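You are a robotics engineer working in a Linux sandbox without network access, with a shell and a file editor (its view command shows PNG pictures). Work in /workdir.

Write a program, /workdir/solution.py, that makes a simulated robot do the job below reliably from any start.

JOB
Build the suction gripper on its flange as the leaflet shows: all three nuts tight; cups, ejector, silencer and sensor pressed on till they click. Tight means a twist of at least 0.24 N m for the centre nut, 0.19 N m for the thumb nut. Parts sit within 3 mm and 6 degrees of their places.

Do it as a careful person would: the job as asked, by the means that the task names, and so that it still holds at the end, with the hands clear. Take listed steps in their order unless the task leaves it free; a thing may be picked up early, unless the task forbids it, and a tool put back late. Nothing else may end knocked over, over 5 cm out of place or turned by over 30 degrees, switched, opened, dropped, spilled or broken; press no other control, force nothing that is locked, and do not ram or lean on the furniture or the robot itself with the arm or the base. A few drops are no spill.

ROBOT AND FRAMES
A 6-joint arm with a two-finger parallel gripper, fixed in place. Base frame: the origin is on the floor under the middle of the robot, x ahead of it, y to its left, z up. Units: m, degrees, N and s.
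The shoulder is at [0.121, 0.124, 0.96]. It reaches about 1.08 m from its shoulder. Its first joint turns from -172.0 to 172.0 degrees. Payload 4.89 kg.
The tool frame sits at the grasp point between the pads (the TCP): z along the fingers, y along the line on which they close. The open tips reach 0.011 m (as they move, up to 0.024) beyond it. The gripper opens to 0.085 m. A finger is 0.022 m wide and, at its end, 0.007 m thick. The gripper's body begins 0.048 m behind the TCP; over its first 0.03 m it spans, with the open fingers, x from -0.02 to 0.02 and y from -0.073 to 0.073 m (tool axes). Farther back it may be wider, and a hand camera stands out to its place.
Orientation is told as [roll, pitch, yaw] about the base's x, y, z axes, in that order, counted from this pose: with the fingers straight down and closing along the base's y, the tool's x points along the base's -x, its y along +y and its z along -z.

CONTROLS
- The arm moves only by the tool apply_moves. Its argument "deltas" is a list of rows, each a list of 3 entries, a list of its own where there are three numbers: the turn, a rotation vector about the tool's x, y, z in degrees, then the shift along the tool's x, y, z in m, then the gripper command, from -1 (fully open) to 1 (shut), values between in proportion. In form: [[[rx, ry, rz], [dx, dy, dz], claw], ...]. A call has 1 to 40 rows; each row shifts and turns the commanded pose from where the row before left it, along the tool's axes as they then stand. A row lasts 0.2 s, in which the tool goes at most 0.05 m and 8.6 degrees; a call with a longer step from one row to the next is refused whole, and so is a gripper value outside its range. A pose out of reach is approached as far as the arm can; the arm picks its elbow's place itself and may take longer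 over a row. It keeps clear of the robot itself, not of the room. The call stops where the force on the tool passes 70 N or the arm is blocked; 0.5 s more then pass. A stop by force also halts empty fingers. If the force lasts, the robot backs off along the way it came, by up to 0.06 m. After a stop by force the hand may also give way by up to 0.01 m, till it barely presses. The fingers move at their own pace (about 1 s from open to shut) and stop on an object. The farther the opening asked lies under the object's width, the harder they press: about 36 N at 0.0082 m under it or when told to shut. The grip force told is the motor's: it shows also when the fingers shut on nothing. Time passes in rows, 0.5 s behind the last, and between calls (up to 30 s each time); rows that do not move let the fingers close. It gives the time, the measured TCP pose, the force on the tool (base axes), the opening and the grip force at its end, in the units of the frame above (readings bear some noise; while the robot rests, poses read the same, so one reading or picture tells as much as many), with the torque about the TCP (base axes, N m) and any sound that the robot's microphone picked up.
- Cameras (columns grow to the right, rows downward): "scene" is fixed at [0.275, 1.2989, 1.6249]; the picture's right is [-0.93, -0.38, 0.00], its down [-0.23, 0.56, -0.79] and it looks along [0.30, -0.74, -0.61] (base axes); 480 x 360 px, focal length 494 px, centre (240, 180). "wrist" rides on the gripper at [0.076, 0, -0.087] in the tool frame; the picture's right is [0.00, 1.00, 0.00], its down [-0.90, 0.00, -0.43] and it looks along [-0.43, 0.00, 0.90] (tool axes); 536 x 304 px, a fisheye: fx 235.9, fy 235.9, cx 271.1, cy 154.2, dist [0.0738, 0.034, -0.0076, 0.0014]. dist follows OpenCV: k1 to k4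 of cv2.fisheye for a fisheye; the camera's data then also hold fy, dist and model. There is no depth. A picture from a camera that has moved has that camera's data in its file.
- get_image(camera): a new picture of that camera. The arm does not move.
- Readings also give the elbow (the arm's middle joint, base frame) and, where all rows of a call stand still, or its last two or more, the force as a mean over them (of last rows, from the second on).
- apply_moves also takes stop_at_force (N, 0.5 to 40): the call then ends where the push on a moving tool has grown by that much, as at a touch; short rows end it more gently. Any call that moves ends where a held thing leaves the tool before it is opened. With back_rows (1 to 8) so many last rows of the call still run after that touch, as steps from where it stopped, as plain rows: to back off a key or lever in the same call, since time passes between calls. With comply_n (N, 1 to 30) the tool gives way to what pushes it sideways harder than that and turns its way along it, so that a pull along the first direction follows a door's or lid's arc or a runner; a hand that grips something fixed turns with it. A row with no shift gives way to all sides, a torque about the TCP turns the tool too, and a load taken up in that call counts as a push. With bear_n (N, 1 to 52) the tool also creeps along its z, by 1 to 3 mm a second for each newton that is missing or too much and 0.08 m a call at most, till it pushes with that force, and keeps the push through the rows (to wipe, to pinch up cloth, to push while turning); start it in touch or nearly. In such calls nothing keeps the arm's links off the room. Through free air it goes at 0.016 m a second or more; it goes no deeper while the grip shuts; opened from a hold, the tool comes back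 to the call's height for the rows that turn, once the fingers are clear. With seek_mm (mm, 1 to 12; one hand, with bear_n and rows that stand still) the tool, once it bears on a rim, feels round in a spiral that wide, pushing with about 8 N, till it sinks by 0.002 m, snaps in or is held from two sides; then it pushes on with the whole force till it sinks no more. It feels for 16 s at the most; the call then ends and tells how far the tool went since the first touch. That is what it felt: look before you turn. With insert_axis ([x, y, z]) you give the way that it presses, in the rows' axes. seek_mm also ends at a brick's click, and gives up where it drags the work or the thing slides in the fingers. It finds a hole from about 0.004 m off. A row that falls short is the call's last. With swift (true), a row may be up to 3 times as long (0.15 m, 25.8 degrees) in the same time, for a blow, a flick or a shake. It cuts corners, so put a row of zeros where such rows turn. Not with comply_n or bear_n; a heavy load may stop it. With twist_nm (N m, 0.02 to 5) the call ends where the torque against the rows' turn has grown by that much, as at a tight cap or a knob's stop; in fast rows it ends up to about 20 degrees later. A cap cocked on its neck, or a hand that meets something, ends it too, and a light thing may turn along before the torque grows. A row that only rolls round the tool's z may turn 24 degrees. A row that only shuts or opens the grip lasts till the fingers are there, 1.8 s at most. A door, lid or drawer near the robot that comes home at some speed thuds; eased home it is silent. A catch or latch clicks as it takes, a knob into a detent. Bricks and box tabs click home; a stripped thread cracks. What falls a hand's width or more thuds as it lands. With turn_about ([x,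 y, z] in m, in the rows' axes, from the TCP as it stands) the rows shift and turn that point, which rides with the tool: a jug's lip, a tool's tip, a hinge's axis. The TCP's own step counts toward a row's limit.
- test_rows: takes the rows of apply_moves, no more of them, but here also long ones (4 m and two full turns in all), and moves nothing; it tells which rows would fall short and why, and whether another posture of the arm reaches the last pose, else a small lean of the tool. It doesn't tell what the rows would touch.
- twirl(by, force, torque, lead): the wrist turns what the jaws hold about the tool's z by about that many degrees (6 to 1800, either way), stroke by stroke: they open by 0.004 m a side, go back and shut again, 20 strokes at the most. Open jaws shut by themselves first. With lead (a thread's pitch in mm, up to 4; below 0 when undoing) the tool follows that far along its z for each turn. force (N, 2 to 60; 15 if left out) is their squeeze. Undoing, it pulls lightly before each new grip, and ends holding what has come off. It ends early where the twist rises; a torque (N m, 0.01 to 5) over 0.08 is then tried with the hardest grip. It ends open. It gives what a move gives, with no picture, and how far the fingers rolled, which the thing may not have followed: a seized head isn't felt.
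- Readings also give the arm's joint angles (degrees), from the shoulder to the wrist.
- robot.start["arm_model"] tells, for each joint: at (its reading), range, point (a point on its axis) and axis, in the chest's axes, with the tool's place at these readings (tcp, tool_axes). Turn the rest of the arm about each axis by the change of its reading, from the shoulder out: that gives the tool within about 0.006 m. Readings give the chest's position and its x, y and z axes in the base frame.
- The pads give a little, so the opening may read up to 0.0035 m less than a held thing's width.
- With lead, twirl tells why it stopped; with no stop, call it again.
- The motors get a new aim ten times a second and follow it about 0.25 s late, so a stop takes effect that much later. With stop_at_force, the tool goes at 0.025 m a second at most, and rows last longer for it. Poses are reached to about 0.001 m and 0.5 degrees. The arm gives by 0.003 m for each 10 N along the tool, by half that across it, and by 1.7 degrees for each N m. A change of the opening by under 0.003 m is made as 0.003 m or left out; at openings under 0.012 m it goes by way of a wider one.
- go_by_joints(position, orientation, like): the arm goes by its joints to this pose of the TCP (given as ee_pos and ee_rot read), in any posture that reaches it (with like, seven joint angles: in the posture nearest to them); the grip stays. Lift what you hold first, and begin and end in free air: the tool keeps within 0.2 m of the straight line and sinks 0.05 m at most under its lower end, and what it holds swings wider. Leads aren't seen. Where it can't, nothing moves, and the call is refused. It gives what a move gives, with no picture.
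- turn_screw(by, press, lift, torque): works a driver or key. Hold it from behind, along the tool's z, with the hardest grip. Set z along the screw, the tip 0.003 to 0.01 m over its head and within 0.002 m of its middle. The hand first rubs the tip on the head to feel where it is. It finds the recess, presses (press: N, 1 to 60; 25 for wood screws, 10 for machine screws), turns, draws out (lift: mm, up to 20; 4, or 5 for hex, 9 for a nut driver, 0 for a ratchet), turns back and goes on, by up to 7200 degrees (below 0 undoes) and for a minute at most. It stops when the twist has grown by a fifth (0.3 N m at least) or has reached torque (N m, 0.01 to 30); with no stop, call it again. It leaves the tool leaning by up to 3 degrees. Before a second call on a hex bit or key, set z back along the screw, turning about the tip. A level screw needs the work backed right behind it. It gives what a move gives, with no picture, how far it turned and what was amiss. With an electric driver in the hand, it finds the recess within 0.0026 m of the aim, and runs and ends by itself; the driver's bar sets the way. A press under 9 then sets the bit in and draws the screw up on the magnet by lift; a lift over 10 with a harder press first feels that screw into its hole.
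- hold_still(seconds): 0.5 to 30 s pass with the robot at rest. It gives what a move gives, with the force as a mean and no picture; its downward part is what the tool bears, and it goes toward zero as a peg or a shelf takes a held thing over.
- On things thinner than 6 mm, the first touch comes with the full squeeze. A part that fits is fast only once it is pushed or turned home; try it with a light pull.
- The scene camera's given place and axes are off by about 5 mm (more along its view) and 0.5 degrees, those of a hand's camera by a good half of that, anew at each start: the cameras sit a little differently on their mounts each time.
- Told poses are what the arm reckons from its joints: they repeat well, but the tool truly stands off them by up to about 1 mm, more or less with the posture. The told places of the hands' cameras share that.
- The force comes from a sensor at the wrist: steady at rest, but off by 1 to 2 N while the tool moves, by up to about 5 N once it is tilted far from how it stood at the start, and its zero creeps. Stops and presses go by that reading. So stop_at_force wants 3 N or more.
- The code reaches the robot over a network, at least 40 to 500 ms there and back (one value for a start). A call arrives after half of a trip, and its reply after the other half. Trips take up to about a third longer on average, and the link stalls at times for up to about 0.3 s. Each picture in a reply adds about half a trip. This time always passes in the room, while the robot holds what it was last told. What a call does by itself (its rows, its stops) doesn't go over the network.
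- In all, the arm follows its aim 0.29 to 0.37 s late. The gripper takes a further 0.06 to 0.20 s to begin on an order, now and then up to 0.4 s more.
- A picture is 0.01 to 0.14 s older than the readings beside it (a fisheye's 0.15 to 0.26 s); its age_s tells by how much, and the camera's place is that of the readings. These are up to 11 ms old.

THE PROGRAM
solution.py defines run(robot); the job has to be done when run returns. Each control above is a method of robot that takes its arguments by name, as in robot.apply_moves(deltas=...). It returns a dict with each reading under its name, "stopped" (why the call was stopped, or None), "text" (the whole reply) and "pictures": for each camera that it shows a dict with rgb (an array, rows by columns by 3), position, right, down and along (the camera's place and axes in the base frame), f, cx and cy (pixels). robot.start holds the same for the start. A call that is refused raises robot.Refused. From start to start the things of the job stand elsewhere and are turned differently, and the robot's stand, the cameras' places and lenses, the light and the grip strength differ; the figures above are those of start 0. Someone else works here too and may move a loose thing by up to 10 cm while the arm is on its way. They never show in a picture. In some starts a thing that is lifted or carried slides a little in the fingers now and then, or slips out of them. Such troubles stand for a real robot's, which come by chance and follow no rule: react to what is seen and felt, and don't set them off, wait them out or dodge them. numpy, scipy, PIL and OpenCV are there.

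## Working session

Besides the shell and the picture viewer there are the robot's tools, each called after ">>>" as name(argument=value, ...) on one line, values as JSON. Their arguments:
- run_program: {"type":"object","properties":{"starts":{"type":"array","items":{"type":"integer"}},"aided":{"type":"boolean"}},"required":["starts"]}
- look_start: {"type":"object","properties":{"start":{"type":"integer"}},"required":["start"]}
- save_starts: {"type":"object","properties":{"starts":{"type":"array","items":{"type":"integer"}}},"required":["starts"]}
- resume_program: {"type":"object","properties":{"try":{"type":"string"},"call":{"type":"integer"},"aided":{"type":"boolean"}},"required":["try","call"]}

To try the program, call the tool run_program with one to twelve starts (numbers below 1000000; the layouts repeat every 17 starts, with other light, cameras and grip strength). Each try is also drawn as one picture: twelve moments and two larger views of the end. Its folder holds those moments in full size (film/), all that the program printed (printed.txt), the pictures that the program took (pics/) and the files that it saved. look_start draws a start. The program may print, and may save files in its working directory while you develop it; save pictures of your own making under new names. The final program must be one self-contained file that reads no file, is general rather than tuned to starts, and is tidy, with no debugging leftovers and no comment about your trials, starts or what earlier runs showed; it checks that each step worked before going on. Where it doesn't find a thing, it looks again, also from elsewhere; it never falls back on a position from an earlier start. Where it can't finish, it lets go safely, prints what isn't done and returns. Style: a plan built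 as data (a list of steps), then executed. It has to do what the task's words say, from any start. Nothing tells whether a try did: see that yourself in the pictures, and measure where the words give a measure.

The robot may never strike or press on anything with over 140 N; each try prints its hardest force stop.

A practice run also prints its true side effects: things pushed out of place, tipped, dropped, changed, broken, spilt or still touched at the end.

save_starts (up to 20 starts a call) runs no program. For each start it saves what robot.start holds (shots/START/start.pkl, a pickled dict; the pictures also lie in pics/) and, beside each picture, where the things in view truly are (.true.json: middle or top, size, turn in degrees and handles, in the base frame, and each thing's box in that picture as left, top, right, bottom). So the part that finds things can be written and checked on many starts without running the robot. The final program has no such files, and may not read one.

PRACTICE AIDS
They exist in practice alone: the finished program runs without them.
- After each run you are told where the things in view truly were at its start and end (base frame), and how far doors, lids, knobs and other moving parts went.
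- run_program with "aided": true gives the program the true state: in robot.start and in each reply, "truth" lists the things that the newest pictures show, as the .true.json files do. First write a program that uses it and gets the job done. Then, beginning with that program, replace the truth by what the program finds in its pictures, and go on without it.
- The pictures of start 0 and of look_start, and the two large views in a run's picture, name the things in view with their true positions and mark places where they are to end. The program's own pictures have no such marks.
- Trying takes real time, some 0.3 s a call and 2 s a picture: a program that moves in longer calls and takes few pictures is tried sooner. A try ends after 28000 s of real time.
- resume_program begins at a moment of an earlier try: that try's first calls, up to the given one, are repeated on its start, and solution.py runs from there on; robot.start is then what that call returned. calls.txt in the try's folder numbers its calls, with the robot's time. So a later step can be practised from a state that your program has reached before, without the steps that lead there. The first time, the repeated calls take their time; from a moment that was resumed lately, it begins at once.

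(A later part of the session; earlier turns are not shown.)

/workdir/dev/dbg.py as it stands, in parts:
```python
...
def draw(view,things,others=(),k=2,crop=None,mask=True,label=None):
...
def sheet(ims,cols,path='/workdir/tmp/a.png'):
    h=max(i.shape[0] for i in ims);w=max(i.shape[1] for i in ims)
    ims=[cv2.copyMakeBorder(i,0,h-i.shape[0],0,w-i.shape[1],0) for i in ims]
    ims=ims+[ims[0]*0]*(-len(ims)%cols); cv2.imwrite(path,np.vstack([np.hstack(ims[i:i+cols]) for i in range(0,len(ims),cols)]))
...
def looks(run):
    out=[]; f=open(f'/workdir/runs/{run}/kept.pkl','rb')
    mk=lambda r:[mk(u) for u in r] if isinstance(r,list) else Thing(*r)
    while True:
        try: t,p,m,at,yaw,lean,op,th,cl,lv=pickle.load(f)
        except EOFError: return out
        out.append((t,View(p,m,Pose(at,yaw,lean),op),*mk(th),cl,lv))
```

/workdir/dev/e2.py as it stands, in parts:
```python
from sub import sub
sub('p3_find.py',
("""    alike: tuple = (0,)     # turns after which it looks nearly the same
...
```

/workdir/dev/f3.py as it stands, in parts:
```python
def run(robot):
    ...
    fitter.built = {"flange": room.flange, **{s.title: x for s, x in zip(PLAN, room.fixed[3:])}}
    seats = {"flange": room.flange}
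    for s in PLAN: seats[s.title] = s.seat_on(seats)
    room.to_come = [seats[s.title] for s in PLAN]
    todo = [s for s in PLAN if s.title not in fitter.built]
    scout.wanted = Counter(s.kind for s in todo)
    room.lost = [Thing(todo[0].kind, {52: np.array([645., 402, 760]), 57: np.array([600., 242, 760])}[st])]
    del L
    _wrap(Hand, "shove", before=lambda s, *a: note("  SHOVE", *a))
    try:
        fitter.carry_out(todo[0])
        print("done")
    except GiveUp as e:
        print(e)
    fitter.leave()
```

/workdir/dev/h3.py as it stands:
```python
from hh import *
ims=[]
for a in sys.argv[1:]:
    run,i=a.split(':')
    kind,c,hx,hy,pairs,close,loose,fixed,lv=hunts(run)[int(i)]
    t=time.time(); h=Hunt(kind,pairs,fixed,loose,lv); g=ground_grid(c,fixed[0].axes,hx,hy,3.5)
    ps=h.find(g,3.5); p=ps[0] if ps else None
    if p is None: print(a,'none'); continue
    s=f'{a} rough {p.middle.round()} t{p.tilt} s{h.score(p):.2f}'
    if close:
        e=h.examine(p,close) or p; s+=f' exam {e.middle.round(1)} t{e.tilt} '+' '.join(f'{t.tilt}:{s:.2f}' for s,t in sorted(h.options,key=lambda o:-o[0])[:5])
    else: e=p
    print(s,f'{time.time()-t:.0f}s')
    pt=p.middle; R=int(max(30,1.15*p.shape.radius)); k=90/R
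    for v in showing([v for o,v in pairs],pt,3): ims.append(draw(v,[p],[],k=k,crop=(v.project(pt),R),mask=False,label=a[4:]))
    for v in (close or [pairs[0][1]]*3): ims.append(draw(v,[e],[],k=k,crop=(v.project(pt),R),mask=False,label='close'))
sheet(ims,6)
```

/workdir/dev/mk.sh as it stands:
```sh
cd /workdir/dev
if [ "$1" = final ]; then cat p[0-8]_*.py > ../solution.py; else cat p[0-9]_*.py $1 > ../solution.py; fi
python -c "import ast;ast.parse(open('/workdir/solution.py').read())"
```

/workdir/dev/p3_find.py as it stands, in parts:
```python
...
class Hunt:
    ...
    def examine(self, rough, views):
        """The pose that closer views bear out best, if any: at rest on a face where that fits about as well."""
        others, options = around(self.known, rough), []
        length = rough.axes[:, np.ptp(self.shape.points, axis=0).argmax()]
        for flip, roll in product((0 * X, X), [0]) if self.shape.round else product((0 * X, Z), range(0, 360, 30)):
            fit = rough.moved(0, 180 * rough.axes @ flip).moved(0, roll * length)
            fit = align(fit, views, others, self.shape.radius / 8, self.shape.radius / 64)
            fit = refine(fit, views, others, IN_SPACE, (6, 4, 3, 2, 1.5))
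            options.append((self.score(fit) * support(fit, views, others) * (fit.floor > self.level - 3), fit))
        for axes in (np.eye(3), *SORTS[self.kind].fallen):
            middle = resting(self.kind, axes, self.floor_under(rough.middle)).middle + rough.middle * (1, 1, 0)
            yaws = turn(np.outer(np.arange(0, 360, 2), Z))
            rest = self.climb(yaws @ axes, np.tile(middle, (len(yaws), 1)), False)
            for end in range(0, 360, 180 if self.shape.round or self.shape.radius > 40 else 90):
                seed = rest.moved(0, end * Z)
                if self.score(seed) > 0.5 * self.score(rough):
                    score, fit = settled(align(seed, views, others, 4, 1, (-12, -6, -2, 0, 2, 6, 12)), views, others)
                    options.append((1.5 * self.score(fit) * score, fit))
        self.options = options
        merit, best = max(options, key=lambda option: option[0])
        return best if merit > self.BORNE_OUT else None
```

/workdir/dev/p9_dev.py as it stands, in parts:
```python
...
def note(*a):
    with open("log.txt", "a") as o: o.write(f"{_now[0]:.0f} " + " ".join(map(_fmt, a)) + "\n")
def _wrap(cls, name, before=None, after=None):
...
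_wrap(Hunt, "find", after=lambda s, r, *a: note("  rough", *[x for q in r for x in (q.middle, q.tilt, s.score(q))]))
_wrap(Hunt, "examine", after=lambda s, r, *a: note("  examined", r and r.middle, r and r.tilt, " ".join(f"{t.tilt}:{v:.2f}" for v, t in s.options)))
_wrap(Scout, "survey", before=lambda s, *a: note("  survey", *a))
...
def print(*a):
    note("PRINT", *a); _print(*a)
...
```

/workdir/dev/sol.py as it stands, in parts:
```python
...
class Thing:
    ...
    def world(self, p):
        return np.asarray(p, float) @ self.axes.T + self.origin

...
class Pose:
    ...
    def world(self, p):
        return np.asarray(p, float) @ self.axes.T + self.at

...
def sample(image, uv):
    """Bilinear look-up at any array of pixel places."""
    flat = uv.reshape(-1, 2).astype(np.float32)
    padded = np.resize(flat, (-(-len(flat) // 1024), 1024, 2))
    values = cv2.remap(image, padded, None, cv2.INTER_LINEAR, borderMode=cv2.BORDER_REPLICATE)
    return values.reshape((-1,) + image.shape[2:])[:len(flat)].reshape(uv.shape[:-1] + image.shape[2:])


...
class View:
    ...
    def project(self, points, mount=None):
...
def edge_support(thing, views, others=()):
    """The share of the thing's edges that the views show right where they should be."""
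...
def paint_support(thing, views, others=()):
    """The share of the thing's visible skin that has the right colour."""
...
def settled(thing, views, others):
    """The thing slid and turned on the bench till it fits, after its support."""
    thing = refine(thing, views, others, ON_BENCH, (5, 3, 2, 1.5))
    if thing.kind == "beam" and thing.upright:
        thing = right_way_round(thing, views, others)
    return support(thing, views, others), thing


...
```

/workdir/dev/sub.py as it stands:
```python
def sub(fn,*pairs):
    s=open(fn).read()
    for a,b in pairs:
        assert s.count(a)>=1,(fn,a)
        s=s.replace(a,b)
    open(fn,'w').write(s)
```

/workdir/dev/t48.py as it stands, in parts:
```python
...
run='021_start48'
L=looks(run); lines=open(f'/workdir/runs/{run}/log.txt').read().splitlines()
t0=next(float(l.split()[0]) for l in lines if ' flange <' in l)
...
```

```bash
cd /workdir; cut -c1-170 runs/022_start52/log.txt; echo; cut -c1-170 runs/023_start57/log.txt | head -40
```

```text
1362 STEP centre nut
1362   HUNT centre nut [645.,402.,739.8] 200 200
1395   rough [645.1,404.5,747.4] 33 0.33 [626.,215.8,751.8] 39 0.21 [621.2,337.7,768.5] 81 0.17 [598.,418.5,791.3] 49 0.16
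1424   examined [645.,402.4,750.8] 180 14:0.00 171:0.08 0:0.05 0:0.04 90:0.04 180:0.19 180:0.15
1424   SHOVE <P [729.7,353.5,819.7] y-23 L-45> <P [680.7,373.8,766.6] y-23 L-45> <P [669.6,400.6,766.6] y-23 L-45>
1475   LOSE <centre nut [645.,402.4,761.8] t180>
1475   HUNT centre nut [645.,402.4,739.8] 200 200
1506   rough [635.3,418.5,752.] 171 0.41 [625.5,217.6,752.5] 41 0.22 [621.8,341.6,765.] 80 0.18 [623.4,359.4,756.8] 81 0.17
1535   examined [635.8,420.9,750.8] 180 180:0.18 0:0.00 0:0.10 0:0.09 90:0.04 180:0.26 180:0.25
1545   confirm cross arm <cross arm [595.4,463.3,739.8] t0> [-0.1,-0.2,0.] 0.81
1556   grip cross arm <G L0 c0> w 22.10 off [-0.1,-0.2,-0.6]
1558   set_down cross arm <P [555.,504.1,769.8] y99 L0>
1576   confirm centre nut <centre nut [635.6,421.2,761.8] t180> [-0.3,0.2,0.] 0.47
1596   grip centre nut <G L32 c19 SIDE> w 33.60 off [0.4,-0.4,1.1]
1601   set_down centre nut <P [771.7,299.6,762.8] y-65 L-58>
1619   confirm centre nut <centre nut [768.5,303.6,757.9] t90> [-0.4,-1.4,0.] 0.62
1628   grip centre nut <G L28 c14> w 33.30 off [-0.,0.6,-0.3]
1630   set_down centre nut <P [782.3,287.7,757.1] y-65 L-62>
1648   confirm centre nut <centre nut [775.5,305.3,739.8] t0> [-0.,0.8,0.] 0.72
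1657   grip centre nut <G L0 c0> w 35.30 off [0.1,-0.1,-0.3]
1665   lowered [0.3,0.1,7.5] w 35.30
1734     twirl [-0.1,-0.4,-2.] w 52.90 F [-0.5,0.9,-0.4] 1040.00 
1801     twirl [0.4,0.9,-1.2] w 52.40 F [-0.7,1.4,-0.8] 900.00 
1840     twirl [-0.5,0.2,0.4] w 50.40 F [-0.1,1.4,-0.3] 237.00 the twist at the wrist rose to
1850   feel centre nut -0.10 
1852   measure beam [-0.3,0.6,0.] -0.66
1852 PRINT done
1852   RECOVER None

2356 STEP near right sleeve
2356   HUNT sleeve [599.9,242.,739.6] 200 200
2386   rough [600.4,242.6,753.9] 3 0.56
2403   examined [600.4,242.6,751.4] 0 1:0.32 179:0.28 0:0.48 0:0.43 90:0.06
2403   SHOVE <P [549.4,177.1,819.5] y-112 L-45> <P [569.7,226.,766.4] y-112 L-45> <P [624.2,203.5,766.4] y-112 L-45>
2456   LOSE <sleeve [600.4,242.7,739.6] t0>
2456   LOOK ROUND [600.4,242.6,739.6]
2468   confirm sleeve <sleeve [609.2,244.5,739.6] t0> [0.2,0.4,0.] 0.64
2468   LOSE <sleeve [609.2,244.5,739.6] t0>
2468 PRINT near right sleeve: there is no way to take the sleeve
2468   RECOVER None
2501   LOOK ROUND [609.2,244.5,739.6]
2508   confirm sleeve <sleeve [609.,244.2,739.6] t0> [0.4,0.,0.] 0.61
2508   LOSE <sleeve [609.,244.2,739.6] t0>
2508 PRINT near right sleeve: there is no way to take the sleeve
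2508   RECOVER None
2542   LOOK ROUND [609.1,244.2,739.6]
2547   HUNT sleeve [609.1,244.2,739.6] 200 200
2577   rough [609.1,244.6,753.3] 4 0.58
2593   examined [608.8,244.2,751.4] 0 1:0.32 179:0.28 0:0.46 0:0.43 90:0.06
2593   LOSE <sleeve [608.8,244.3,739.6] t0>
2593 PRINT near right sleeve: there is no way to take the sleeve
2593   RECOVER None
2626   LOOK ROUND [608.8,244.2,739.6]
2633   HUNT sleeve [608.8,244.2,739.6] 200 200
2661   rough [609.5,243.,755.] 16 0.56
2677   examined [608.9,244.2,751.4] 0 1:0.32 179:0.28 0:0.46 0:0.40 90:0.06
2677   LOSE <sleeve [608.9,244.2,739.6] t0>
2677 PRINT near right sleeve: there is no way to take the sleeve
2677   RECOVER None
2711   LOOK ROUND [608.9,244.2,739.6]
2718   HUNT sleeve [608.9,244.2,739.6] 200 200
2749   rough [609.8,242.8,754.7] 17 0.56
2765   examined [608.8,244.1,751.4] 0 1:0.31 179:0.27 0:0.48 0:0.41 90:0.06
2765   LOSE <sleeve [608.9,244.2,739.6] t0>
2765 PRINT near right sleeve: there is no way to take the sleeve
2765   RECOVER None
2799   LOOK ROUND [608.8,244.1,739.6]
2806   HUNT sleeve [608.8,244.1,739.6] 200 200
2834   rough [609.8,243.1,754.2] 15 0.57
```

```bash
cd /workdir/dev; python - <<'E'
from sub import sub
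sub('p3_find.py',("        self.options = options\n",""))
sub('p9_dev.py',(""", r and r.tilt, " ".join(f"{t.tilt}:{v:.2f}" for v, t in s.options)))""",""", r and r.tilt))
_wrap(Hand, "shove", before=lambda s, *a: note("  SHOVE", *a))"""))
sub('h3.py',("""+' '.join(f'{t.tilt}:{s:.2f}' for s,t in sorted(h.options,key=lambda o:-o[0])[:5])""",""))
sub('f3.py',("""    _wrap(Hand, "shove", before=lambda s, *a: note("  SHOVE", *a))\n""",""))
E
cat >> p9_dev.py <<'E'
import resource as _res
_wrap(Fitter, "leave", after=lambda s, r: note("END rss", _res.getrusage(0).ru_maxrss // 1000))
E
sh mk.sh; python -c "
for s in (65,66,67,68,69,70,71,72): print(s, s%17, end='; ')"
```

```text
65 14; 66 15; 67 16; 68 0; 69 1; 70 2; 71 3; 72 4; 
```

>>> run_program(starts=[65,66,67,68,69,70,71,72])

```text
start 65: the program ran to its end; ended at 1444 s after 454 calls; force stops 0; side effects: none; picture: runs/024_start65/film.png
truly, at the start (base frame, m): dowel pin middle [0.648, 0.115, 0.754], turned 161.0 degrees; gripper beam middle [0.677, 0.264, 0.757], turned -98.0 degrees; cross arm middle [0.725, 0.482, 0.762], turned -11.0 degrees; spacer sleeve middle [0.409, 0.331, 0.752], turned -31.0 degrees; spacer sleeve middle [0.468, 0.385, 0.752], turned -14.0 degrees; cross arm middle [0.756, 0.604, 0.762], turned 86.0 degrees; spacer sleeve middle [0.535, 0.584, 0.752], turned -79.0 degrees; spacer sleeve middle [0.478, 0.488, 0.752], turned -63.0 degrees; centre nut middle [0.61, 0.449, 0.751], turned -20.0 degrees; thumb nut middle [0.57, 0.506, 0.748], turned 94.0 degrees; suction cup middle [0.577, 0.136, 0.753], turned -138.0 degrees; suction cup middle [0.586, -0.042, 0.753], turned -142.0 degrees; thumb nut middle [0.444, 0.574, 0.748], turned -162.0 degrees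; suction cup middle [0.411, 0.084, 0.753], turned -176.0 degrees; suction cup middle [0.436, 0.254, 0.753], turned 131.0 degrees; vacuum ejector middle [0.482, 0.035, 0.757], turned 58.0 degrees
truly, at the end (base frame, m): gripper beam middle [0.536, 0.286, 0.801], turned -90.0 degrees; cross arm middle [0.536, 0.391, 0.817], turned -90.0 degrees; spacer sleeve middle [0.586, 0.391, 0.819], turned -59.0 degrees; spacer sleeve middle [0.586, 0.18, 0.819], turned -54.0 degrees; cross arm middle [0.537, 0.18, 0.817], turned 90.0 degrees; spacer sleeve middle [0.487, 0.18, 0.819], turned -118.0 degrees; spacer sleeve middle [0.487, 0.391, 0.819], turned -101.0 degrees; centre nut middle [0.536, 0.285, 0.811], turned -79.0 degrees; thumb nut middle [0.536, 0.391, 0.815], turned 39.0 degrees; suction cup middle [0.486, 0.391, 0.844], turned -145.0 degrees; suction cup middle [0.487, 0.18, 0.844], turned -138.0 degrees; thumb nut middle [0.536, 0.181, 0.815], turned 129.0 degrees; suction cup middle [0.587, 0.18, 0.844], turned -169.0 degrees; suction cup middle [0.586, 0.391, 0.844], turned 129.0 degrees; vacuum ejector middle [0.536, 0.226, 0.817], turned 91.0 degrees; silencer middle [0.536, 0.226, 0.84], turned 141.0 degrees
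The gripper is built.

start 66: the program ran to its end; ended at 1554 s after 580 calls; force stops 0; side effects: none; picture: runs/024_start66/film.png
truly, at the start (base frame, m): dowel pin middle [0.559, 0.036, 0.754], turned -115.0 degrees; dowel pin middle [0.548, -0.095, 0.754], turned 37.0 degrees; gripper beam middle [0.73, 0.278, 0.757], turned 93.0 degrees; cross arm middle [0.637, 0.578, 0.762], turned 156.0 degrees; spacer sleeve middle [0.524, 0.529, 0.752], turned -114.0 degrees; spacer sleeve middle [0.555, 0.482, 0.752], turned -21.0 degrees; cross arm middle [0.848, 0.609, 0.762], turned 122.0 degrees; spacer sleeve middle [0.603, 0.67, 0.752], turned 125.0 degrees; spacer sleeve middle [0.632, 0.37, 0.752], turned -127.0 degrees; centre nut middle [0.486, 0.409, 0.751], turned 120.0 degrees; thumb nut middle [0.685, 0.472, 0.748], turned 71.0 degrees; suction cup middle [0.477, 0.227, 0.753], turned -50.0 degrees; suction cup middle [0.902, -0.008, 0.753], turned -94.0 degrees; thumb nut middle [0.557, 0.372, 0.748], turned -66.0 degrees; suction cup middle [0.468, 0.077, 0.753], turned 88.0 degrees; suction cup middle [0.54, 0.106, 0.753], turned -33.0 degrees
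truly, at the end (base frame, m): gripper beam middle [0.634, 0.285, 0.801], turned -91.0 degrees; cross arm middle [0.635, 0.39, 0.817], turned 89.0 degrees; spacer sleeve middle [0.682, 0.179, 0.819], turned -158.0 degrees; spacer sleeve middle [0.684, 0.389, 0.819], turned -56.0 degrees; cross arm middle [0.632, 0.18, 0.817], turned 89.0 degrees; spacer sleeve middle [0.583, 0.181, 0.819], turned 78.0 degrees; spacer sleeve middle [0.585, 0.391, 0.819], turned -180.0 degrees; centre nut middle [0.634, 0.286, 0.811], turned 67.0 degrees; thumb nut middle [0.632, 0.18, 0.815], turned -8.0 degrees; suction cup middle [0.685, 0.389, 0.844], turned -63.0 degrees; suction cup middle [0.582, 0.181, 0.844], turned -85.0 degrees; thumb nut middle [0.635, 0.39, 0.815], turned -56.0 degrees; suction cup middle [0.682, 0.179, 0.844], turned 95.0 degrees; suction cup middle [0.585, 0.391, 0.844], turned -77.0 degrees; vacuum ejector middle [0.633, 0.225, 0.817], turned 90.0 degrees; silencer middle [0.633, 0.225, 0.84], turned -26.0 degrees
right thumb nut: the thumb nut slipped out of the fingers
far right sleeve: the sleeve slipped out of the fingers
The gripper is built.

start 67: the program ran to its end; ended at 1318 s after 449 calls; force stops 0; side effects: none; picture: runs/024_start67/film.png
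truly, at the start (base frame, m): dowel pin middle [0.777, 0.132, 0.754], turned 87.0 degrees; gripper beam middle [0.749, 0.369, 0.757], turned -95.0 degrees; cross arm middle [0.591, 0.532, 0.762], turned 28.0 degrees; spacer sleeve middle [0.6, 0.631, 0.752], turned -25.0 degrees; spacer sleeve middle [0.436, 0.363, 0.752], turned 162.0 degrees; cross arm middle [0.85, 0.554, 0.762], turned -69.0 degrees; spacer sleeve middle [0.524, 0.622, 0.752], turned 129.0 degrees; spacer sleeve middle [0.531, 0.366, 0.752], turned 158.0 degrees; centre nut middle [0.49, 0.512, 0.751], turned 28.0 degrees; thumb nut middle [0.63, 0.195, 0.748], turned 152.0 degrees; suction cup middle [0.428, -0.082, 0.753], turned 171.0 degrees; suction cup middle [0.466, 0.105, 0.753], turned 83.0 degrees; thumb nut middle [0.484, 0.578, 0.748], turned 117.0 degrees; suction cup middle [0.813, -0.03, 0.753], turned -59.0 degrees; suction cup middle [0.522, 0.056, 0.753], turned 159.0 degrees; vacuum ejector middle [0.456, 0.278, 0.757], turned 79.0 degrees
truly, at the end (base frame, m): gripper beam middle [0.585, 0.286, 0.801], turned -90.0 degrees; cross arm middle [0.586, 0.391, 0.817], turned -91.0 degrees; spacer sleeve middle [0.534, 0.182, 0.819], turned -68.0 degrees; spacer sleeve middle [0.635, 0.39, 0.819], turned 131.0 degrees; cross arm middle [0.584, 0.182, 0.817], turned -91.0 degrees; spacer sleeve middle [0.633, 0.182, 0.819], turned 82.0 degrees; spacer sleeve middle [0.536, 0.391, 0.819], turned 70.0 degrees; centre nut middle [0.585, 0.286, 0.811], turned -39.0 degrees; thumb nut middle [0.586, 0.391, 0.815], turned -118.0 degrees; suction cup middle [0.534, 0.182, 0.844], turned -156.0 degrees; suction cup middle [0.636, 0.39, 0.844], turned 85.0 degrees; thumb nut middle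 [0.584, 0.181, 0.815], turned 37.0 degrees; suction cup middle [0.634, 0.181, 0.844], turned -47.0 degrees; suction cup middle [0.536, 0.391, 0.844], turned 168.0 degrees; vacuum ejector middle [0.584, 0.226, 0.817], turned 89.0 degrees; silencer middle [0.584, 0.226, 0.84], turned 121.0 degrees
The gripper is built.

start 68: the program ran to its end; ended at 1410 s after 488 calls; force stops 0; side effects: none; picture: runs/024_start68/film.png
truly, at the start (base frame, m): gripper beam middle [0.83, 0.388, 0.757], turned -71.0 degrees; cross arm middle [0.794, 0.658, 0.762], turned -95.0 degrees; spacer sleeve middle [0.636, 0.681, 0.752], turned -73.0 degrees; spacer sleeve middle [0.705, 0.558, 0.752], turned 95.0 degrees; cross arm middle [0.609, 0.462, 0.762], turned 13.0 degrees; spacer sleeve middle [0.52, 0.364, 0.752], turned -28.0 degrees; spacer sleeve middle [0.945, 0.51, 0.752], turned -142.0 degrees; centre nut middle [0.531, 0.548, 0.751], turned -157.0 degrees; thumb nut middle [0.686, 0.459, 0.748], turned -33.0 degrees; suction cup middle [0.674, -0.073, 0.753], turned 176.0 degrees; suction cup middle [0.638, 0.0, 0.753], turned 65.0 degrees; thumb nut middle [0.805, 0.553, 0.748], turned -9.0 degrees; suction cup middle [0.592, 0.357, 0.753], turned -13.0 degrees; suction cup middle [0.558, 0.303, 0.753], turned -173.0 degrees; vacuum ejector middle [0.644, 0.062, 0.757], turned 135.0 degrees; silencer middle [0.623, -0.097, 0.752], turned 149.0 degrees
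truly, at the end (base frame, m): gripper beam middle [0.684, 0.285, 0.801], turned -90.0 degrees; cross arm middle [0.683, 0.181, 0.817], turned -90.0 degrees; spacer sleeve middle [0.633, 0.181, 0.819], turned -113.0 degrees; spacer sleeve middle [0.635, 0.39, 0.819], turned 66.0 degrees; cross arm middle [0.685, 0.39, 0.817], turned -90.0 degrees; spacer sleeve middle [0.735, 0.389, 0.819], turned -54.0 degrees; spacer sleeve middle [0.732, 0.18, 0.819], turned -158.0 degrees; centre nut middle [0.685, 0.285, 0.811], turned 141.0 degrees; thumb nut middle [0.685, 0.39, 0.815], turned -141.0 degrees; suction cup middle [0.633, 0.181, 0.844], turned 118.0 degrees; suction cup middle [0.733, 0.18, 0.844], turned 80.0 degrees; thumb nut middle [0.683, 0.18, 0.815], turned -69.0 degrees; suction cup middle [0.635, 0.39, 0.844], turned -25.0 degrees; suction cup middle [0.735, 0.389, 0.844], turned 168.0 degrees; vacuum ejector middle [0.683, 0.225, 0.817], turned -89.0 degrees; silencer middle [0.683, 0.225, 0.84], turned 173.0 degrees
near right cup: the cup was not between the fingers
The gripper is built.

start 69: the program ran to its end; ended at 1601 s after 498 calls; force stops 0; side effects: none; picture: runs/024_start69/film.png
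truly, at the start (base frame, m): dowel pin middle [0.872, 0.26, 0.754], turned -179.0 degrees; gripper beam middle [0.74, 0.377, 0.757], turned 92.0 degrees; cross arm middle [0.595, 0.464, 0.762], turned -96.0 degrees; spacer sleeve middle [0.679, 0.37, 0.752], turned -117.0 degrees; spacer sleeve middle [0.561, 0.387, 0.752], turned -66.0 degrees; cross arm middle [0.741, 0.567, 0.762], turned -109.0 degrees; spacer sleeve middle [0.502, 0.398, 0.752], turned -89.0 degrees; spacer sleeve middle [0.451, 0.557, 0.752], turned -30.0 degrees; centre nut middle [0.577, 0.663, 0.751], turned -35.0 degrees; thumb nut middle [0.485, 0.633, 0.748], turned -121.0 degrees; suction cup middle [0.508, 0.333, 0.753], turned 120.0 degrees; suction cup middle [0.508, -0.028, 0.753], turned -74.0 degrees; thumb nut middle [0.483, 0.491, 0.748], turned 102.0 degrees; suction cup middle [0.506, 0.085, 0.753], turned 3.0 degrees; suction cup middle [0.611, 0.169, 0.753], turned 16.0 degrees; vacuum ejector middle [0.589, -0.064, 0.757], turned -104.0 degrees
truly, at the end (base frame, m): gripper beam middle [0.634, 0.284, 0.801], turned -90.0 degrees; cross arm middle [0.635, 0.388, 0.817], turned -90.0 degrees; spacer sleeve middle [0.684, 0.178, 0.819], turned 157.0 degrees; spacer sleeve middle [0.685, 0.388, 0.819], turned -99.0 degrees; cross arm middle [0.634, 0.178, 0.817], turned -90.0 degrees; spacer sleeve middle [0.586, 0.388, 0.819], turned -89.0 degrees; spacer sleeve middle [0.583, 0.178, 0.819], turned -113.0 degrees; centre nut middle [0.635, 0.284, 0.811], turned -93.0 degrees; thumb nut middle [0.634, 0.179, 0.815], turned 171.0 degrees; suction cup middle [0.685, 0.388, 0.844], turned -78.0 degrees; suction cup middle [0.584, 0.178, 0.844], turned -53.0 degrees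; thumb nut middle [0.635, 0.389, 0.815], turned 39.0 degrees; suction cup middle [0.684, 0.178, 0.844], turned 10.0 degrees; suction cup middle [0.585, 0.388, 0.844], turned 9.0 degrees; vacuum ejector middle [0.634, 0.224, 0.817], turned 90.0 degrees; silencer middle [0.634, 0.224, 0.84], turned -163.0 degrees
far left cup: the cup slipped out of the fingers
The gripper is built.

start 70: the program ran to its end; ended at 1381 s after 477 calls; force stops 0; side effects: none; picture: runs/024_start70/film.png
truly, at the start (base frame, m): dowel pin middle [0.512, 0.073, 0.754], turned -97.0 degrees; dowel pin middle [0.476, 0.157, 0.754], turned 74.0 degrees; gripper beam middle [0.729, 0.209, 0.757], turned -100.0 degrees; cross arm middle [0.713, 0.433, 0.762], turned 64.0 degrees; spacer sleeve middle [0.71, 0.647, 0.752], turned -81.0 degrees; spacer sleeve middle [0.514, 0.45, 0.752], turned 162.0 degrees; cross arm middle [0.804, 0.524, 0.762], turned 85.0 degrees; spacer sleeve middle [0.676, 0.583, 0.752], turned -70.0 degrees; spacer sleeve middle [0.447, 0.323, 0.752], turned 11.0 degrees; centre nut middle [0.447, 0.47, 0.751], turned 167.0 degrees; thumb nut middle [0.594, 0.332, 0.748], turned 71.0 degrees; suction cup middle [0.789, -0.006, 0.753], turned -112.0 degrees; suction cup middle [0.798, 0.048, 0.753], turned -75.0 degrees; thumb nut middle [0.588, 0.392, 0.748], turned 110.0 degrees; suction cup middle [0.469, -0.156, 0.753], turned 83.0 degrees; suction cup middle [0.444, -0.02, 0.753], turned -117.0 degrees
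truly, at the end (base frame, m): gripper beam middle [0.586, 0.236, 0.801], turned -91.0 degrees; cross arm middle [0.587, 0.341, 0.817], turned 89.0 degrees; spacer sleeve middle [0.535, 0.132, 0.819], turned -112.0 degrees; spacer sleeve middle [0.538, 0.341, 0.819], turned 128.0 degrees; cross arm middle [0.585, 0.131, 0.817], turned 89.0 degrees; spacer sleeve middle [0.635, 0.131, 0.819], turned -105.0 degrees; spacer sleeve middle [0.637, 0.34, 0.819], turned -15.0 degrees; centre nut middle [0.585, 0.235, 0.811], turned 97.0 degrees; thumb nut middle [0.584, 0.131, 0.815], turned 63.0 degrees; suction cup middle [0.635, 0.13, 0.844], turned -102.0 degrees; suction cup middle [0.637, 0.34, 0.844], turned -69.0 degrees; thumb nut middle [0.587, 0.341, 0.815], turned -9.0 degrees; suction cup middle [0.535, 0.131, 0.844], turned 137.0 degrees; suction cup middle [0.537, 0.341, 0.844], turned -95.0 degrees; vacuum ejector middle [0.585, 0.176, 0.817], turned 90.0 degrees; silencer middle [0.585, 0.176, 0.84], turned 173.0 degrees
left thumb nut: the thumb nut slipped out of the fingers
The gripper is built.

start 71: the program ran to its end; ended at 1614 s after 471 calls; force stops 0; side effects: none; picture: runs/024_start71/film.png
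truly, at the start (base frame, m): dowel pin middle [0.535, 0.126, 0.754], turned -169.0 degrees; dowel pin middle [0.646, 0.178, 0.754], turned 72.0 degrees; gripper beam middle [0.451, 0.26, 0.757], turned 96.0 degrees; cross arm middle [0.77, 0.326, 0.762], turned -81.0 degrees; spacer sleeve middle [0.622, 0.385, 0.752], turned 119.0 degrees; spacer sleeve middle [0.573, 0.49, 0.752], turned -177.0 degrees; cross arm middle [0.686, 0.631, 0.762], turned 103.0 degrees; spacer sleeve middle [0.717, 0.556, 0.752], turned -116.0 degrees; spacer sleeve middle [0.524, 0.421, 0.752], turned -22.0 degrees; centre nut middle [0.581, 0.442, 0.751], turned 120.0 degrees; thumb nut middle [0.441, 0.454, 0.748], turned 81.0 degrees; suction cup middle [0.766, 0.246, 0.753], turned 19.0 degrees; suction cup middle [0.853, 0.006, 0.753], turned -113.0 degrees; thumb nut middle [0.431, 0.724, 0.748], turned 160.0 degrees; suction cup middle [0.637, -0.087, 0.753], turned -150.0 degrees; suction cup middle [0.622, 0.117, 0.753], turned -168.0 degrees
truly, at the end (base frame, m): gripper beam middle [0.585, 0.285, 0.801], turned -89.0 degrees; cross arm middle [0.583, 0.389, 0.817], turned -89.0 degrees; spacer sleeve middle [0.533, 0.388, 0.819], turned 65.0 degrees; spacer sleeve middle [0.633, 0.389, 0.819], turned 152.0 degrees; cross arm middle [0.587, 0.179, 0.817], turned 91.0 degrees; spacer sleeve middle [0.537, 0.178, 0.819], turned -147.0 degrees; spacer sleeve middle [0.637, 0.18, 0.819], turned -59.0 degrees; centre nut middle [0.585, 0.285, 0.811], turned -2.0 degrees; thumb nut middle [0.584, 0.39, 0.815], turned 13.0 degrees; suction cup middle [0.633, 0.39, 0.844], turned 12.0 degrees; suction cup middle [0.537, 0.178, 0.844], turned -102.0 degrees; thumb nut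 middle [0.586, 0.18, 0.815], turned 84.0 degrees; suction cup middle [0.637, 0.18, 0.844], turned -127.0 degrees; suction cup middle [0.533, 0.389, 0.844], turned -161.0 degrees; vacuum ejector middle [0.586, 0.225, 0.817], turned -89.0 degrees; silencer middle [0.586, 0.225, 0.84], turned -54.0 degrees
right pin: the pin went past its seat
The gripper is built.

start 72: the program ran to its end; ended at 1423 s after 445 calls; force stops 0; side effects: none; picture: runs/024_start72/film.png
truly, at the start (base frame, m): dowel pin middle [0.575, 0.506, 0.754], turned -118.0 degrees; dowel pin middle [0.771, 0.034, 0.754], turned -40.0 degrees; gripper beam middle [0.759, 0.414, 0.757], turned -72.0 degrees; cross arm middle [0.758, 0.77, 0.762], turned -132.0 degrees; spacer sleeve middle [0.445, 0.479, 0.752], turned -1.0 degrees; spacer sleeve middle [0.47, 0.366, 0.752], turned -146.0 degrees; cross arm middle [0.715, 0.619, 0.762], turned 134.0 degrees; spacer sleeve middle [0.519, 0.593, 0.752], turned -89.0 degrees; spacer sleeve middle [0.563, 0.643, 0.752], turned 44.0 degrees; centre nut middle [0.553, 0.703, 0.751], turned -148.0 degrees; thumb nut middle [0.466, 0.689, 0.748], turned -105.0 degrees; suction cup middle [0.562, 0.089, 0.753], turned -159.0 degrees; suction cup middle [0.646, 0.186, 0.753], turned -82.0 degrees; thumb nut middle [0.627, 0.473, 0.748], turned -131.0 degrees; suction cup middle [0.662, 0.286, 0.753], turned -117.0 degrees; suction cup middle [0.479, 0.006, 0.753], turned -88.0 degrees
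truly, at the end (base frame, m): gripper beam middle [0.584, 0.384, 0.801], turned -90.0 degrees; cross arm middle [0.583, 0.279, 0.817], turned -90.0 degrees; spacer sleeve middle [0.534, 0.489, 0.819], turned -23.0 degrees; spacer sleeve middle [0.633, 0.49, 0.819], turned -172.0 degrees; cross arm middle [0.584, 0.489, 0.817], turned 90.0 degrees; spacer sleeve middle [0.633, 0.28, 0.819], turned -130.0 degrees; spacer sleeve middle [0.534, 0.28, 0.819], turned 3.0 degrees; centre nut middle [0.584, 0.384, 0.811], turned 141.0 degrees; thumb nut middle [0.584, 0.279, 0.815], turned 173.0 degrees; suction cup middle [0.633, 0.279, 0.844], turned -152.0 degrees; suction cup middle [0.534, 0.489, 0.844], turned -86.0 degrees; thumb nut middle [0.584, 0.489, 0.815], turned 110.0 degrees; suction cup middle [0.634, 0.49, 0.844], turned -96.0 degrees; suction cup middle [0.533, 0.28, 0.844], turned -70.0 degrees; vacuum ejector middle [0.584, 0.324, 0.817], turned 91.0 degrees; silencer middle [0.584, 0.324, 0.84], turned 94.0 degrees
The gripper is built.
```

```bash
cd /workdir; grep -h "END" runs/024*/log.txt; sed -n 1,45p runs/024_start71/log.txt | cut -c1-150; for s in 65 66 67 68 69 70 71 72; do echo $s snaps $(grep -c "heard.*snap" runs/024_start$s/log.txt) twists $(grep -c "twist at the wrist" runs/024_start$s/log.txt) $(grep "heard" runs/024_start$s/log.txt | grep -v snap | awk '{print $3,$4}' | sort | uniq -c | tr '\n' ' ') hunts $(grep -c HUNT runs/024_start$s/log.txt) looks $(grep -c "LOOK" runs/024_start$s/log.txt); grep " flange <" runs/024_start$s/log.txt | cut -c1-140; done
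```

```text
1444 END rss 338
1554 END rss 340
1318 END rss 339
1410 END rss 337
1600 END rss 340
1381 END rss 338
1613 END rss 339
1423 END rss 338
34   survey
80 flange <flange [584.5,283.9,739.5] t0> [0.,1.5,-4.,0.1,-0.1,-0.2] {}
80 STEP left pin
93   confirm pin <pin [646.2,177.3,739.1] t0> [0.2,-0.6,0.] 0.38
101   grip pin <G L0 c0> w 8.00 off [0.,-0.4,-0.4]
116     seek [-0.2,1.1,-14.7] w 8.00 F [-0.5,-0.2,1.7]  stopped in row 3: it sank and 
116   lowered [-0.2,1.5,-1.] w 8.00
127   feel pin -0.30 
127 STEP right pin
133   confirm pin <pin [535.6,124.4,739.1] t0> [0.7,0.2,0.] 0.19
142   grip pin <G L0 c0> w 8.00 off [0.2,0.2,0.9]
165     seek [-0.9,2.9,-15.8] w 8.00 F [-0.2,-0.3,1.1]  stopped in row 3: it sank and 
165 PRINT right pin: the pin went past its seat
165   RECOVER <pin [0.3,0.,42.7] t180>
171   set_down pin <P [704.8,254.,781.8] y15 L-0>
193   feel pin None 
197   confirm pin <pin [703.5,252.4,739.1] t0> [-1.,-1.3,0.] 0.22
206   grip pin <G L0 c0> w 8.00 off [0.3,0.1,0.1]
224     seek [1.2,2.5,-13.5] w 8.00 F [-0.8,-1.,1.]  stopped in row 3: it sank and 
224   lowered [1.3,2.7,-0.9] w 8.00
235   feel pin -0.30 
235 STEP beam
240   confirm cup <cup [622.2,115.8,739.5] t0> [-0.2,-0.1,0.] 0.80
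249   grip cup <G L0 c0> w 23.90 off [0.5,0.1,-0.]
251   set_down cup <P [624.7,63.9,775.9] y-2 L0>
268   confirm sleeve <sleeve [523.5,419.7,739.5] t0> [0.,0.3,0.] 0.66
278   grip sleeve <G L0 c0> w 16.00 off [0.4,-0.2,-0.1]
280   set_down sleeve <P [504.2,493.8,773.7] y30 L0>
297   confirm sleeve <sleeve [621.4,382.8,739.5] t0> [-0.5,-0.6,0.] 0.62
307   grip sleeve <G L0 c0> w 14.80 off [0.3,0.4,-0.8]
309   set_down sleeve <P [654.2,494.,773.7] y23 L0>
328   confirm ejector <ejector [574.9,170.8,739.5] t0> [0.3,-0.3,0.] 0.67
337   grip ejector <G L0 c0> w 27.90 off [0.3,-0.7,-0.4]
339   set_down ejector <P [544.7,63.8,771.1] y-15 L0>
357   confirm beam <beam [450.1,259.,739.5] t0> [0.,-0.1,0.] 0.52
366   grip beam <G L0 c1> w 35.90 off [0.2,-0.,-0.4]
384     seek [-0.6,2.1,-14.3] w 35.90 F [0.4,0.7,-3.4]  stopped in row 3: it sank and 
403     seek [0.3,-0.3,-17.2] w 35.90 F [6.1,2.2,2.2]  
403   lowered [0.7,2.2,-1.6] w 35.90
419   feel beam -0.07 
424   measure beam [0.2,-0.4,0.] 0.26
424 STEP centre nut
431   confirm centre nut <centre nut [580.8,440.4,739.5] t0> [0.4,0.6,0.] 0.65
440   grip centre nut <G L0 c1> w 34.80 off [1.3,-0.4,0.1]
455     seek [-1.5,1.8,-7.1] w 33.30 F [0.,-0.1,1.9]  stopped in row 3: it sank and 
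65 snaps 7 twists 3 hunts 0 looks 0
69 flange <flange [536.2,285.4,740.] t0> [0.2,1.5,1.,-0.2,0.1,0.1] {}
66 snaps 7 twists 3 hunts 2 looks 0
59 flange <flange [634.,284.6,739.] t0> [5.2,0.7,6.,0.1,0.1,0.1] {}
67 snaps 7 twists 3 hunts 0 looks 0
60 flange <flange [585.8,284.9,741.3] t0> [-0.6,-1.7,-0.5,-0.1,0.3,0.3] {}
68 snaps 7 twists 3 hunts 0 looks 1
62 flange <flange [685.9,284.6,739.9] t0> [0.9,-0.9,0.8,-0.1,0.3,-0.1] {}
69 snaps 7 twists 3 hunts 1 looks 0
73 flange <flange [635.6,283.7,738.8] t0> [1.5,4.9,4.2,0.1,0.,0.1] {}
70 snaps 7 twists 3 hunts 1 looks 0
64 flange <flange [585.9,236.1,739.9] t0> [1.4,-0.1,1.4,-0.,0.2,0.] {}
71 snaps 7 twists 3 hunts 0 looks 0
80 flange <flange [584.5,283.9,739.5] t0> [0.,1.5,-4.,0.1,-0.1,-0.2] {}
72 snaps 7 twists 3 hunts 0 looks 0
66 flange <flange [583.7,384.6,739.2] t0> [-0.8,0.5,-5.3,-0.3,0.2,0.2] {}
```

View /workdir/runs/024_start71/film.png

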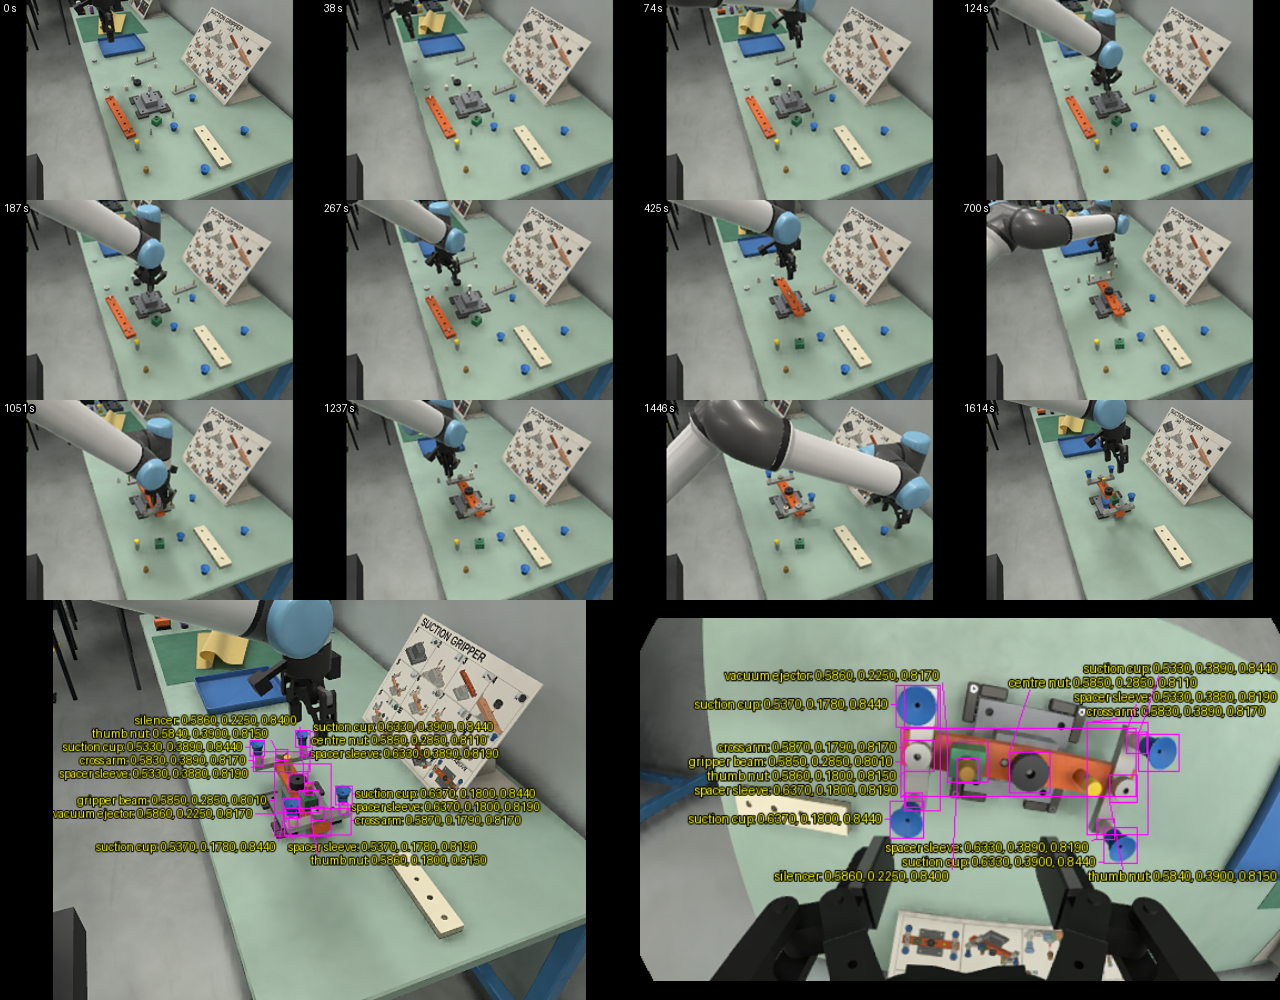

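```bash
cd /workdir/dev; grep -h "confirm pin" ../runs/02[014]*/log.txt ../runs/019*/log.txt | awk '{print $NF}' | sort -n | tr '\n' ' '; cat > t.py <<'E'
from dbg import *
ims=[]
for run,ts in (('024_start71',(93,133,197)),('024_start65',None)):
    L=looks(run)
    if ts is None: ts=[float(l.split()[0]) for l in open(f'/workdir/runs/{run}/log.txt') if 'confirm pin' in l]
    for t in ts:
        i=max(k for k,l in enumerate(L) if l[0]<=t+.6); v=L[i][1]; loose=L[i][2]
        p=min((q for q in loose if q.kind=='pin'),key=lambda q:np.linalg.norm(q.middle-v.eye))
        sc,p=settled(p,[v],[])
        print(run,t,round(sc,2),round(edge_support(p,[v]),2),round(paint_support(p,[v]),2),v.bench.round(2), sample(v.colour,v.project(p.world([(0,0,z) for z in (5,10,15,20,27)]))).round(2).tolist())
        ims.append(draw(v,[],[],k=5,crop=(v.project(p.middle),30),mask=False)); ims.append(draw(v,[p],[],k=5,crop=(v.project(p.middle),30),mask=False))
sheet(ims,4)
E
python t.py
```

```text
0.14 0.18 0.19 0.22 0.22 0.22 0.22 0.23 0.24 0.24 0.24 0.25 0.26 0.26 0.26 0.27 0.27 0.27 0.28 0.28 0.28 0.29 0.30 0.31 0.31 0.32 0.32 0.34 0.34 0.34 0.36 0.36 0.36 0.36 0.37 0.38 0.38 0.39 0.40 0.40 0.41 0.43 0.43 0.44 0.46 0.46 0.50 0.50 0.51 0.53 0.54 0.54 0.55 0.55 0.57 0.57 0.58 0.60 0.60 0.61 0.61 0.62 0.62 0.68 0.73 024_start71 93 0.0 0.0 0.0 [-0.17 -0.08  5.16] [[0.019999999552965164, 0.0, 0.03999999910593033], [0.009999999776482582, 0.0, 0.05000000074505806], [0.019999999552965164, 0.0, 0.05000000074505806], [0.019999999552965164, 0.0, 0.05000000074505806], [0.029999999329447746, 0.009999999776482582, 0.05000000074505806]]
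024_start71 133 0.19 0.41 0.46 [-0.16 -0.08  5.21] [[-0.03999999910593033, -0.029999999329447746, -0.3199999928474426], [-0.03999999910593033, -0.029999999329447746, -0.2800000011920929], [-0.009999999776482582, -0.009999999776482582, -0.28999999165534973], [0.07000000029802322, 0.03999999910593033, -0.3499999940395355], [0.10999999940395355, 0.07000000029802322, -0.36000001430511475]]
024_start71 197 0.22 0.35 0.63 [-0.17 -0.08  5.11] [[-0.03999999910593033, -0.009999999776482582, -0.44999998807907104], [-0.029999999329447746, -0.019999999552965164, -0.41999998688697815], [0.009999999776482582, 0.009999999776482582, -0.3499999940395355], [0.09000000357627869, 0.05999999865889549, -0.23999999463558197], [0.10999999940395355, 0.07000000029802322, -0.4099999964237213]]
024_start65 82.0 0.43 0.52 0.83 [-0.14 -0.1   5.34] [[-0.029999999329447746, -0.009999999776482582, -0.5299999713897705], [-0.029999999329447746, -0.019999999552965164, -0.5], [-0.019999999552965164, -0.019999999552965164, -0.47999998927116394], [0.07999999821186066, 0.03999999910593033, -0.25999999046325684], [0.12999999523162842, 0.07999999821186066, 0.17000000178813934]]
024_start65 124.0 0.36 0.63 0.57 [-0.14 -0.1   5.32] [[-0.029999999329447746, -0.029999999329447746, -0.28999999165534973], [-0.029999999329447746, -0.019999999552965164, -0.25], [-0.009999999776482582, -0.009999999776482582, -0.25], [0.07999999821186066, 0.05000000074505806, -0.25999999046325684], [0.11999999731779099, 0.05999999865889549, -0.36000001430511475]]
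```

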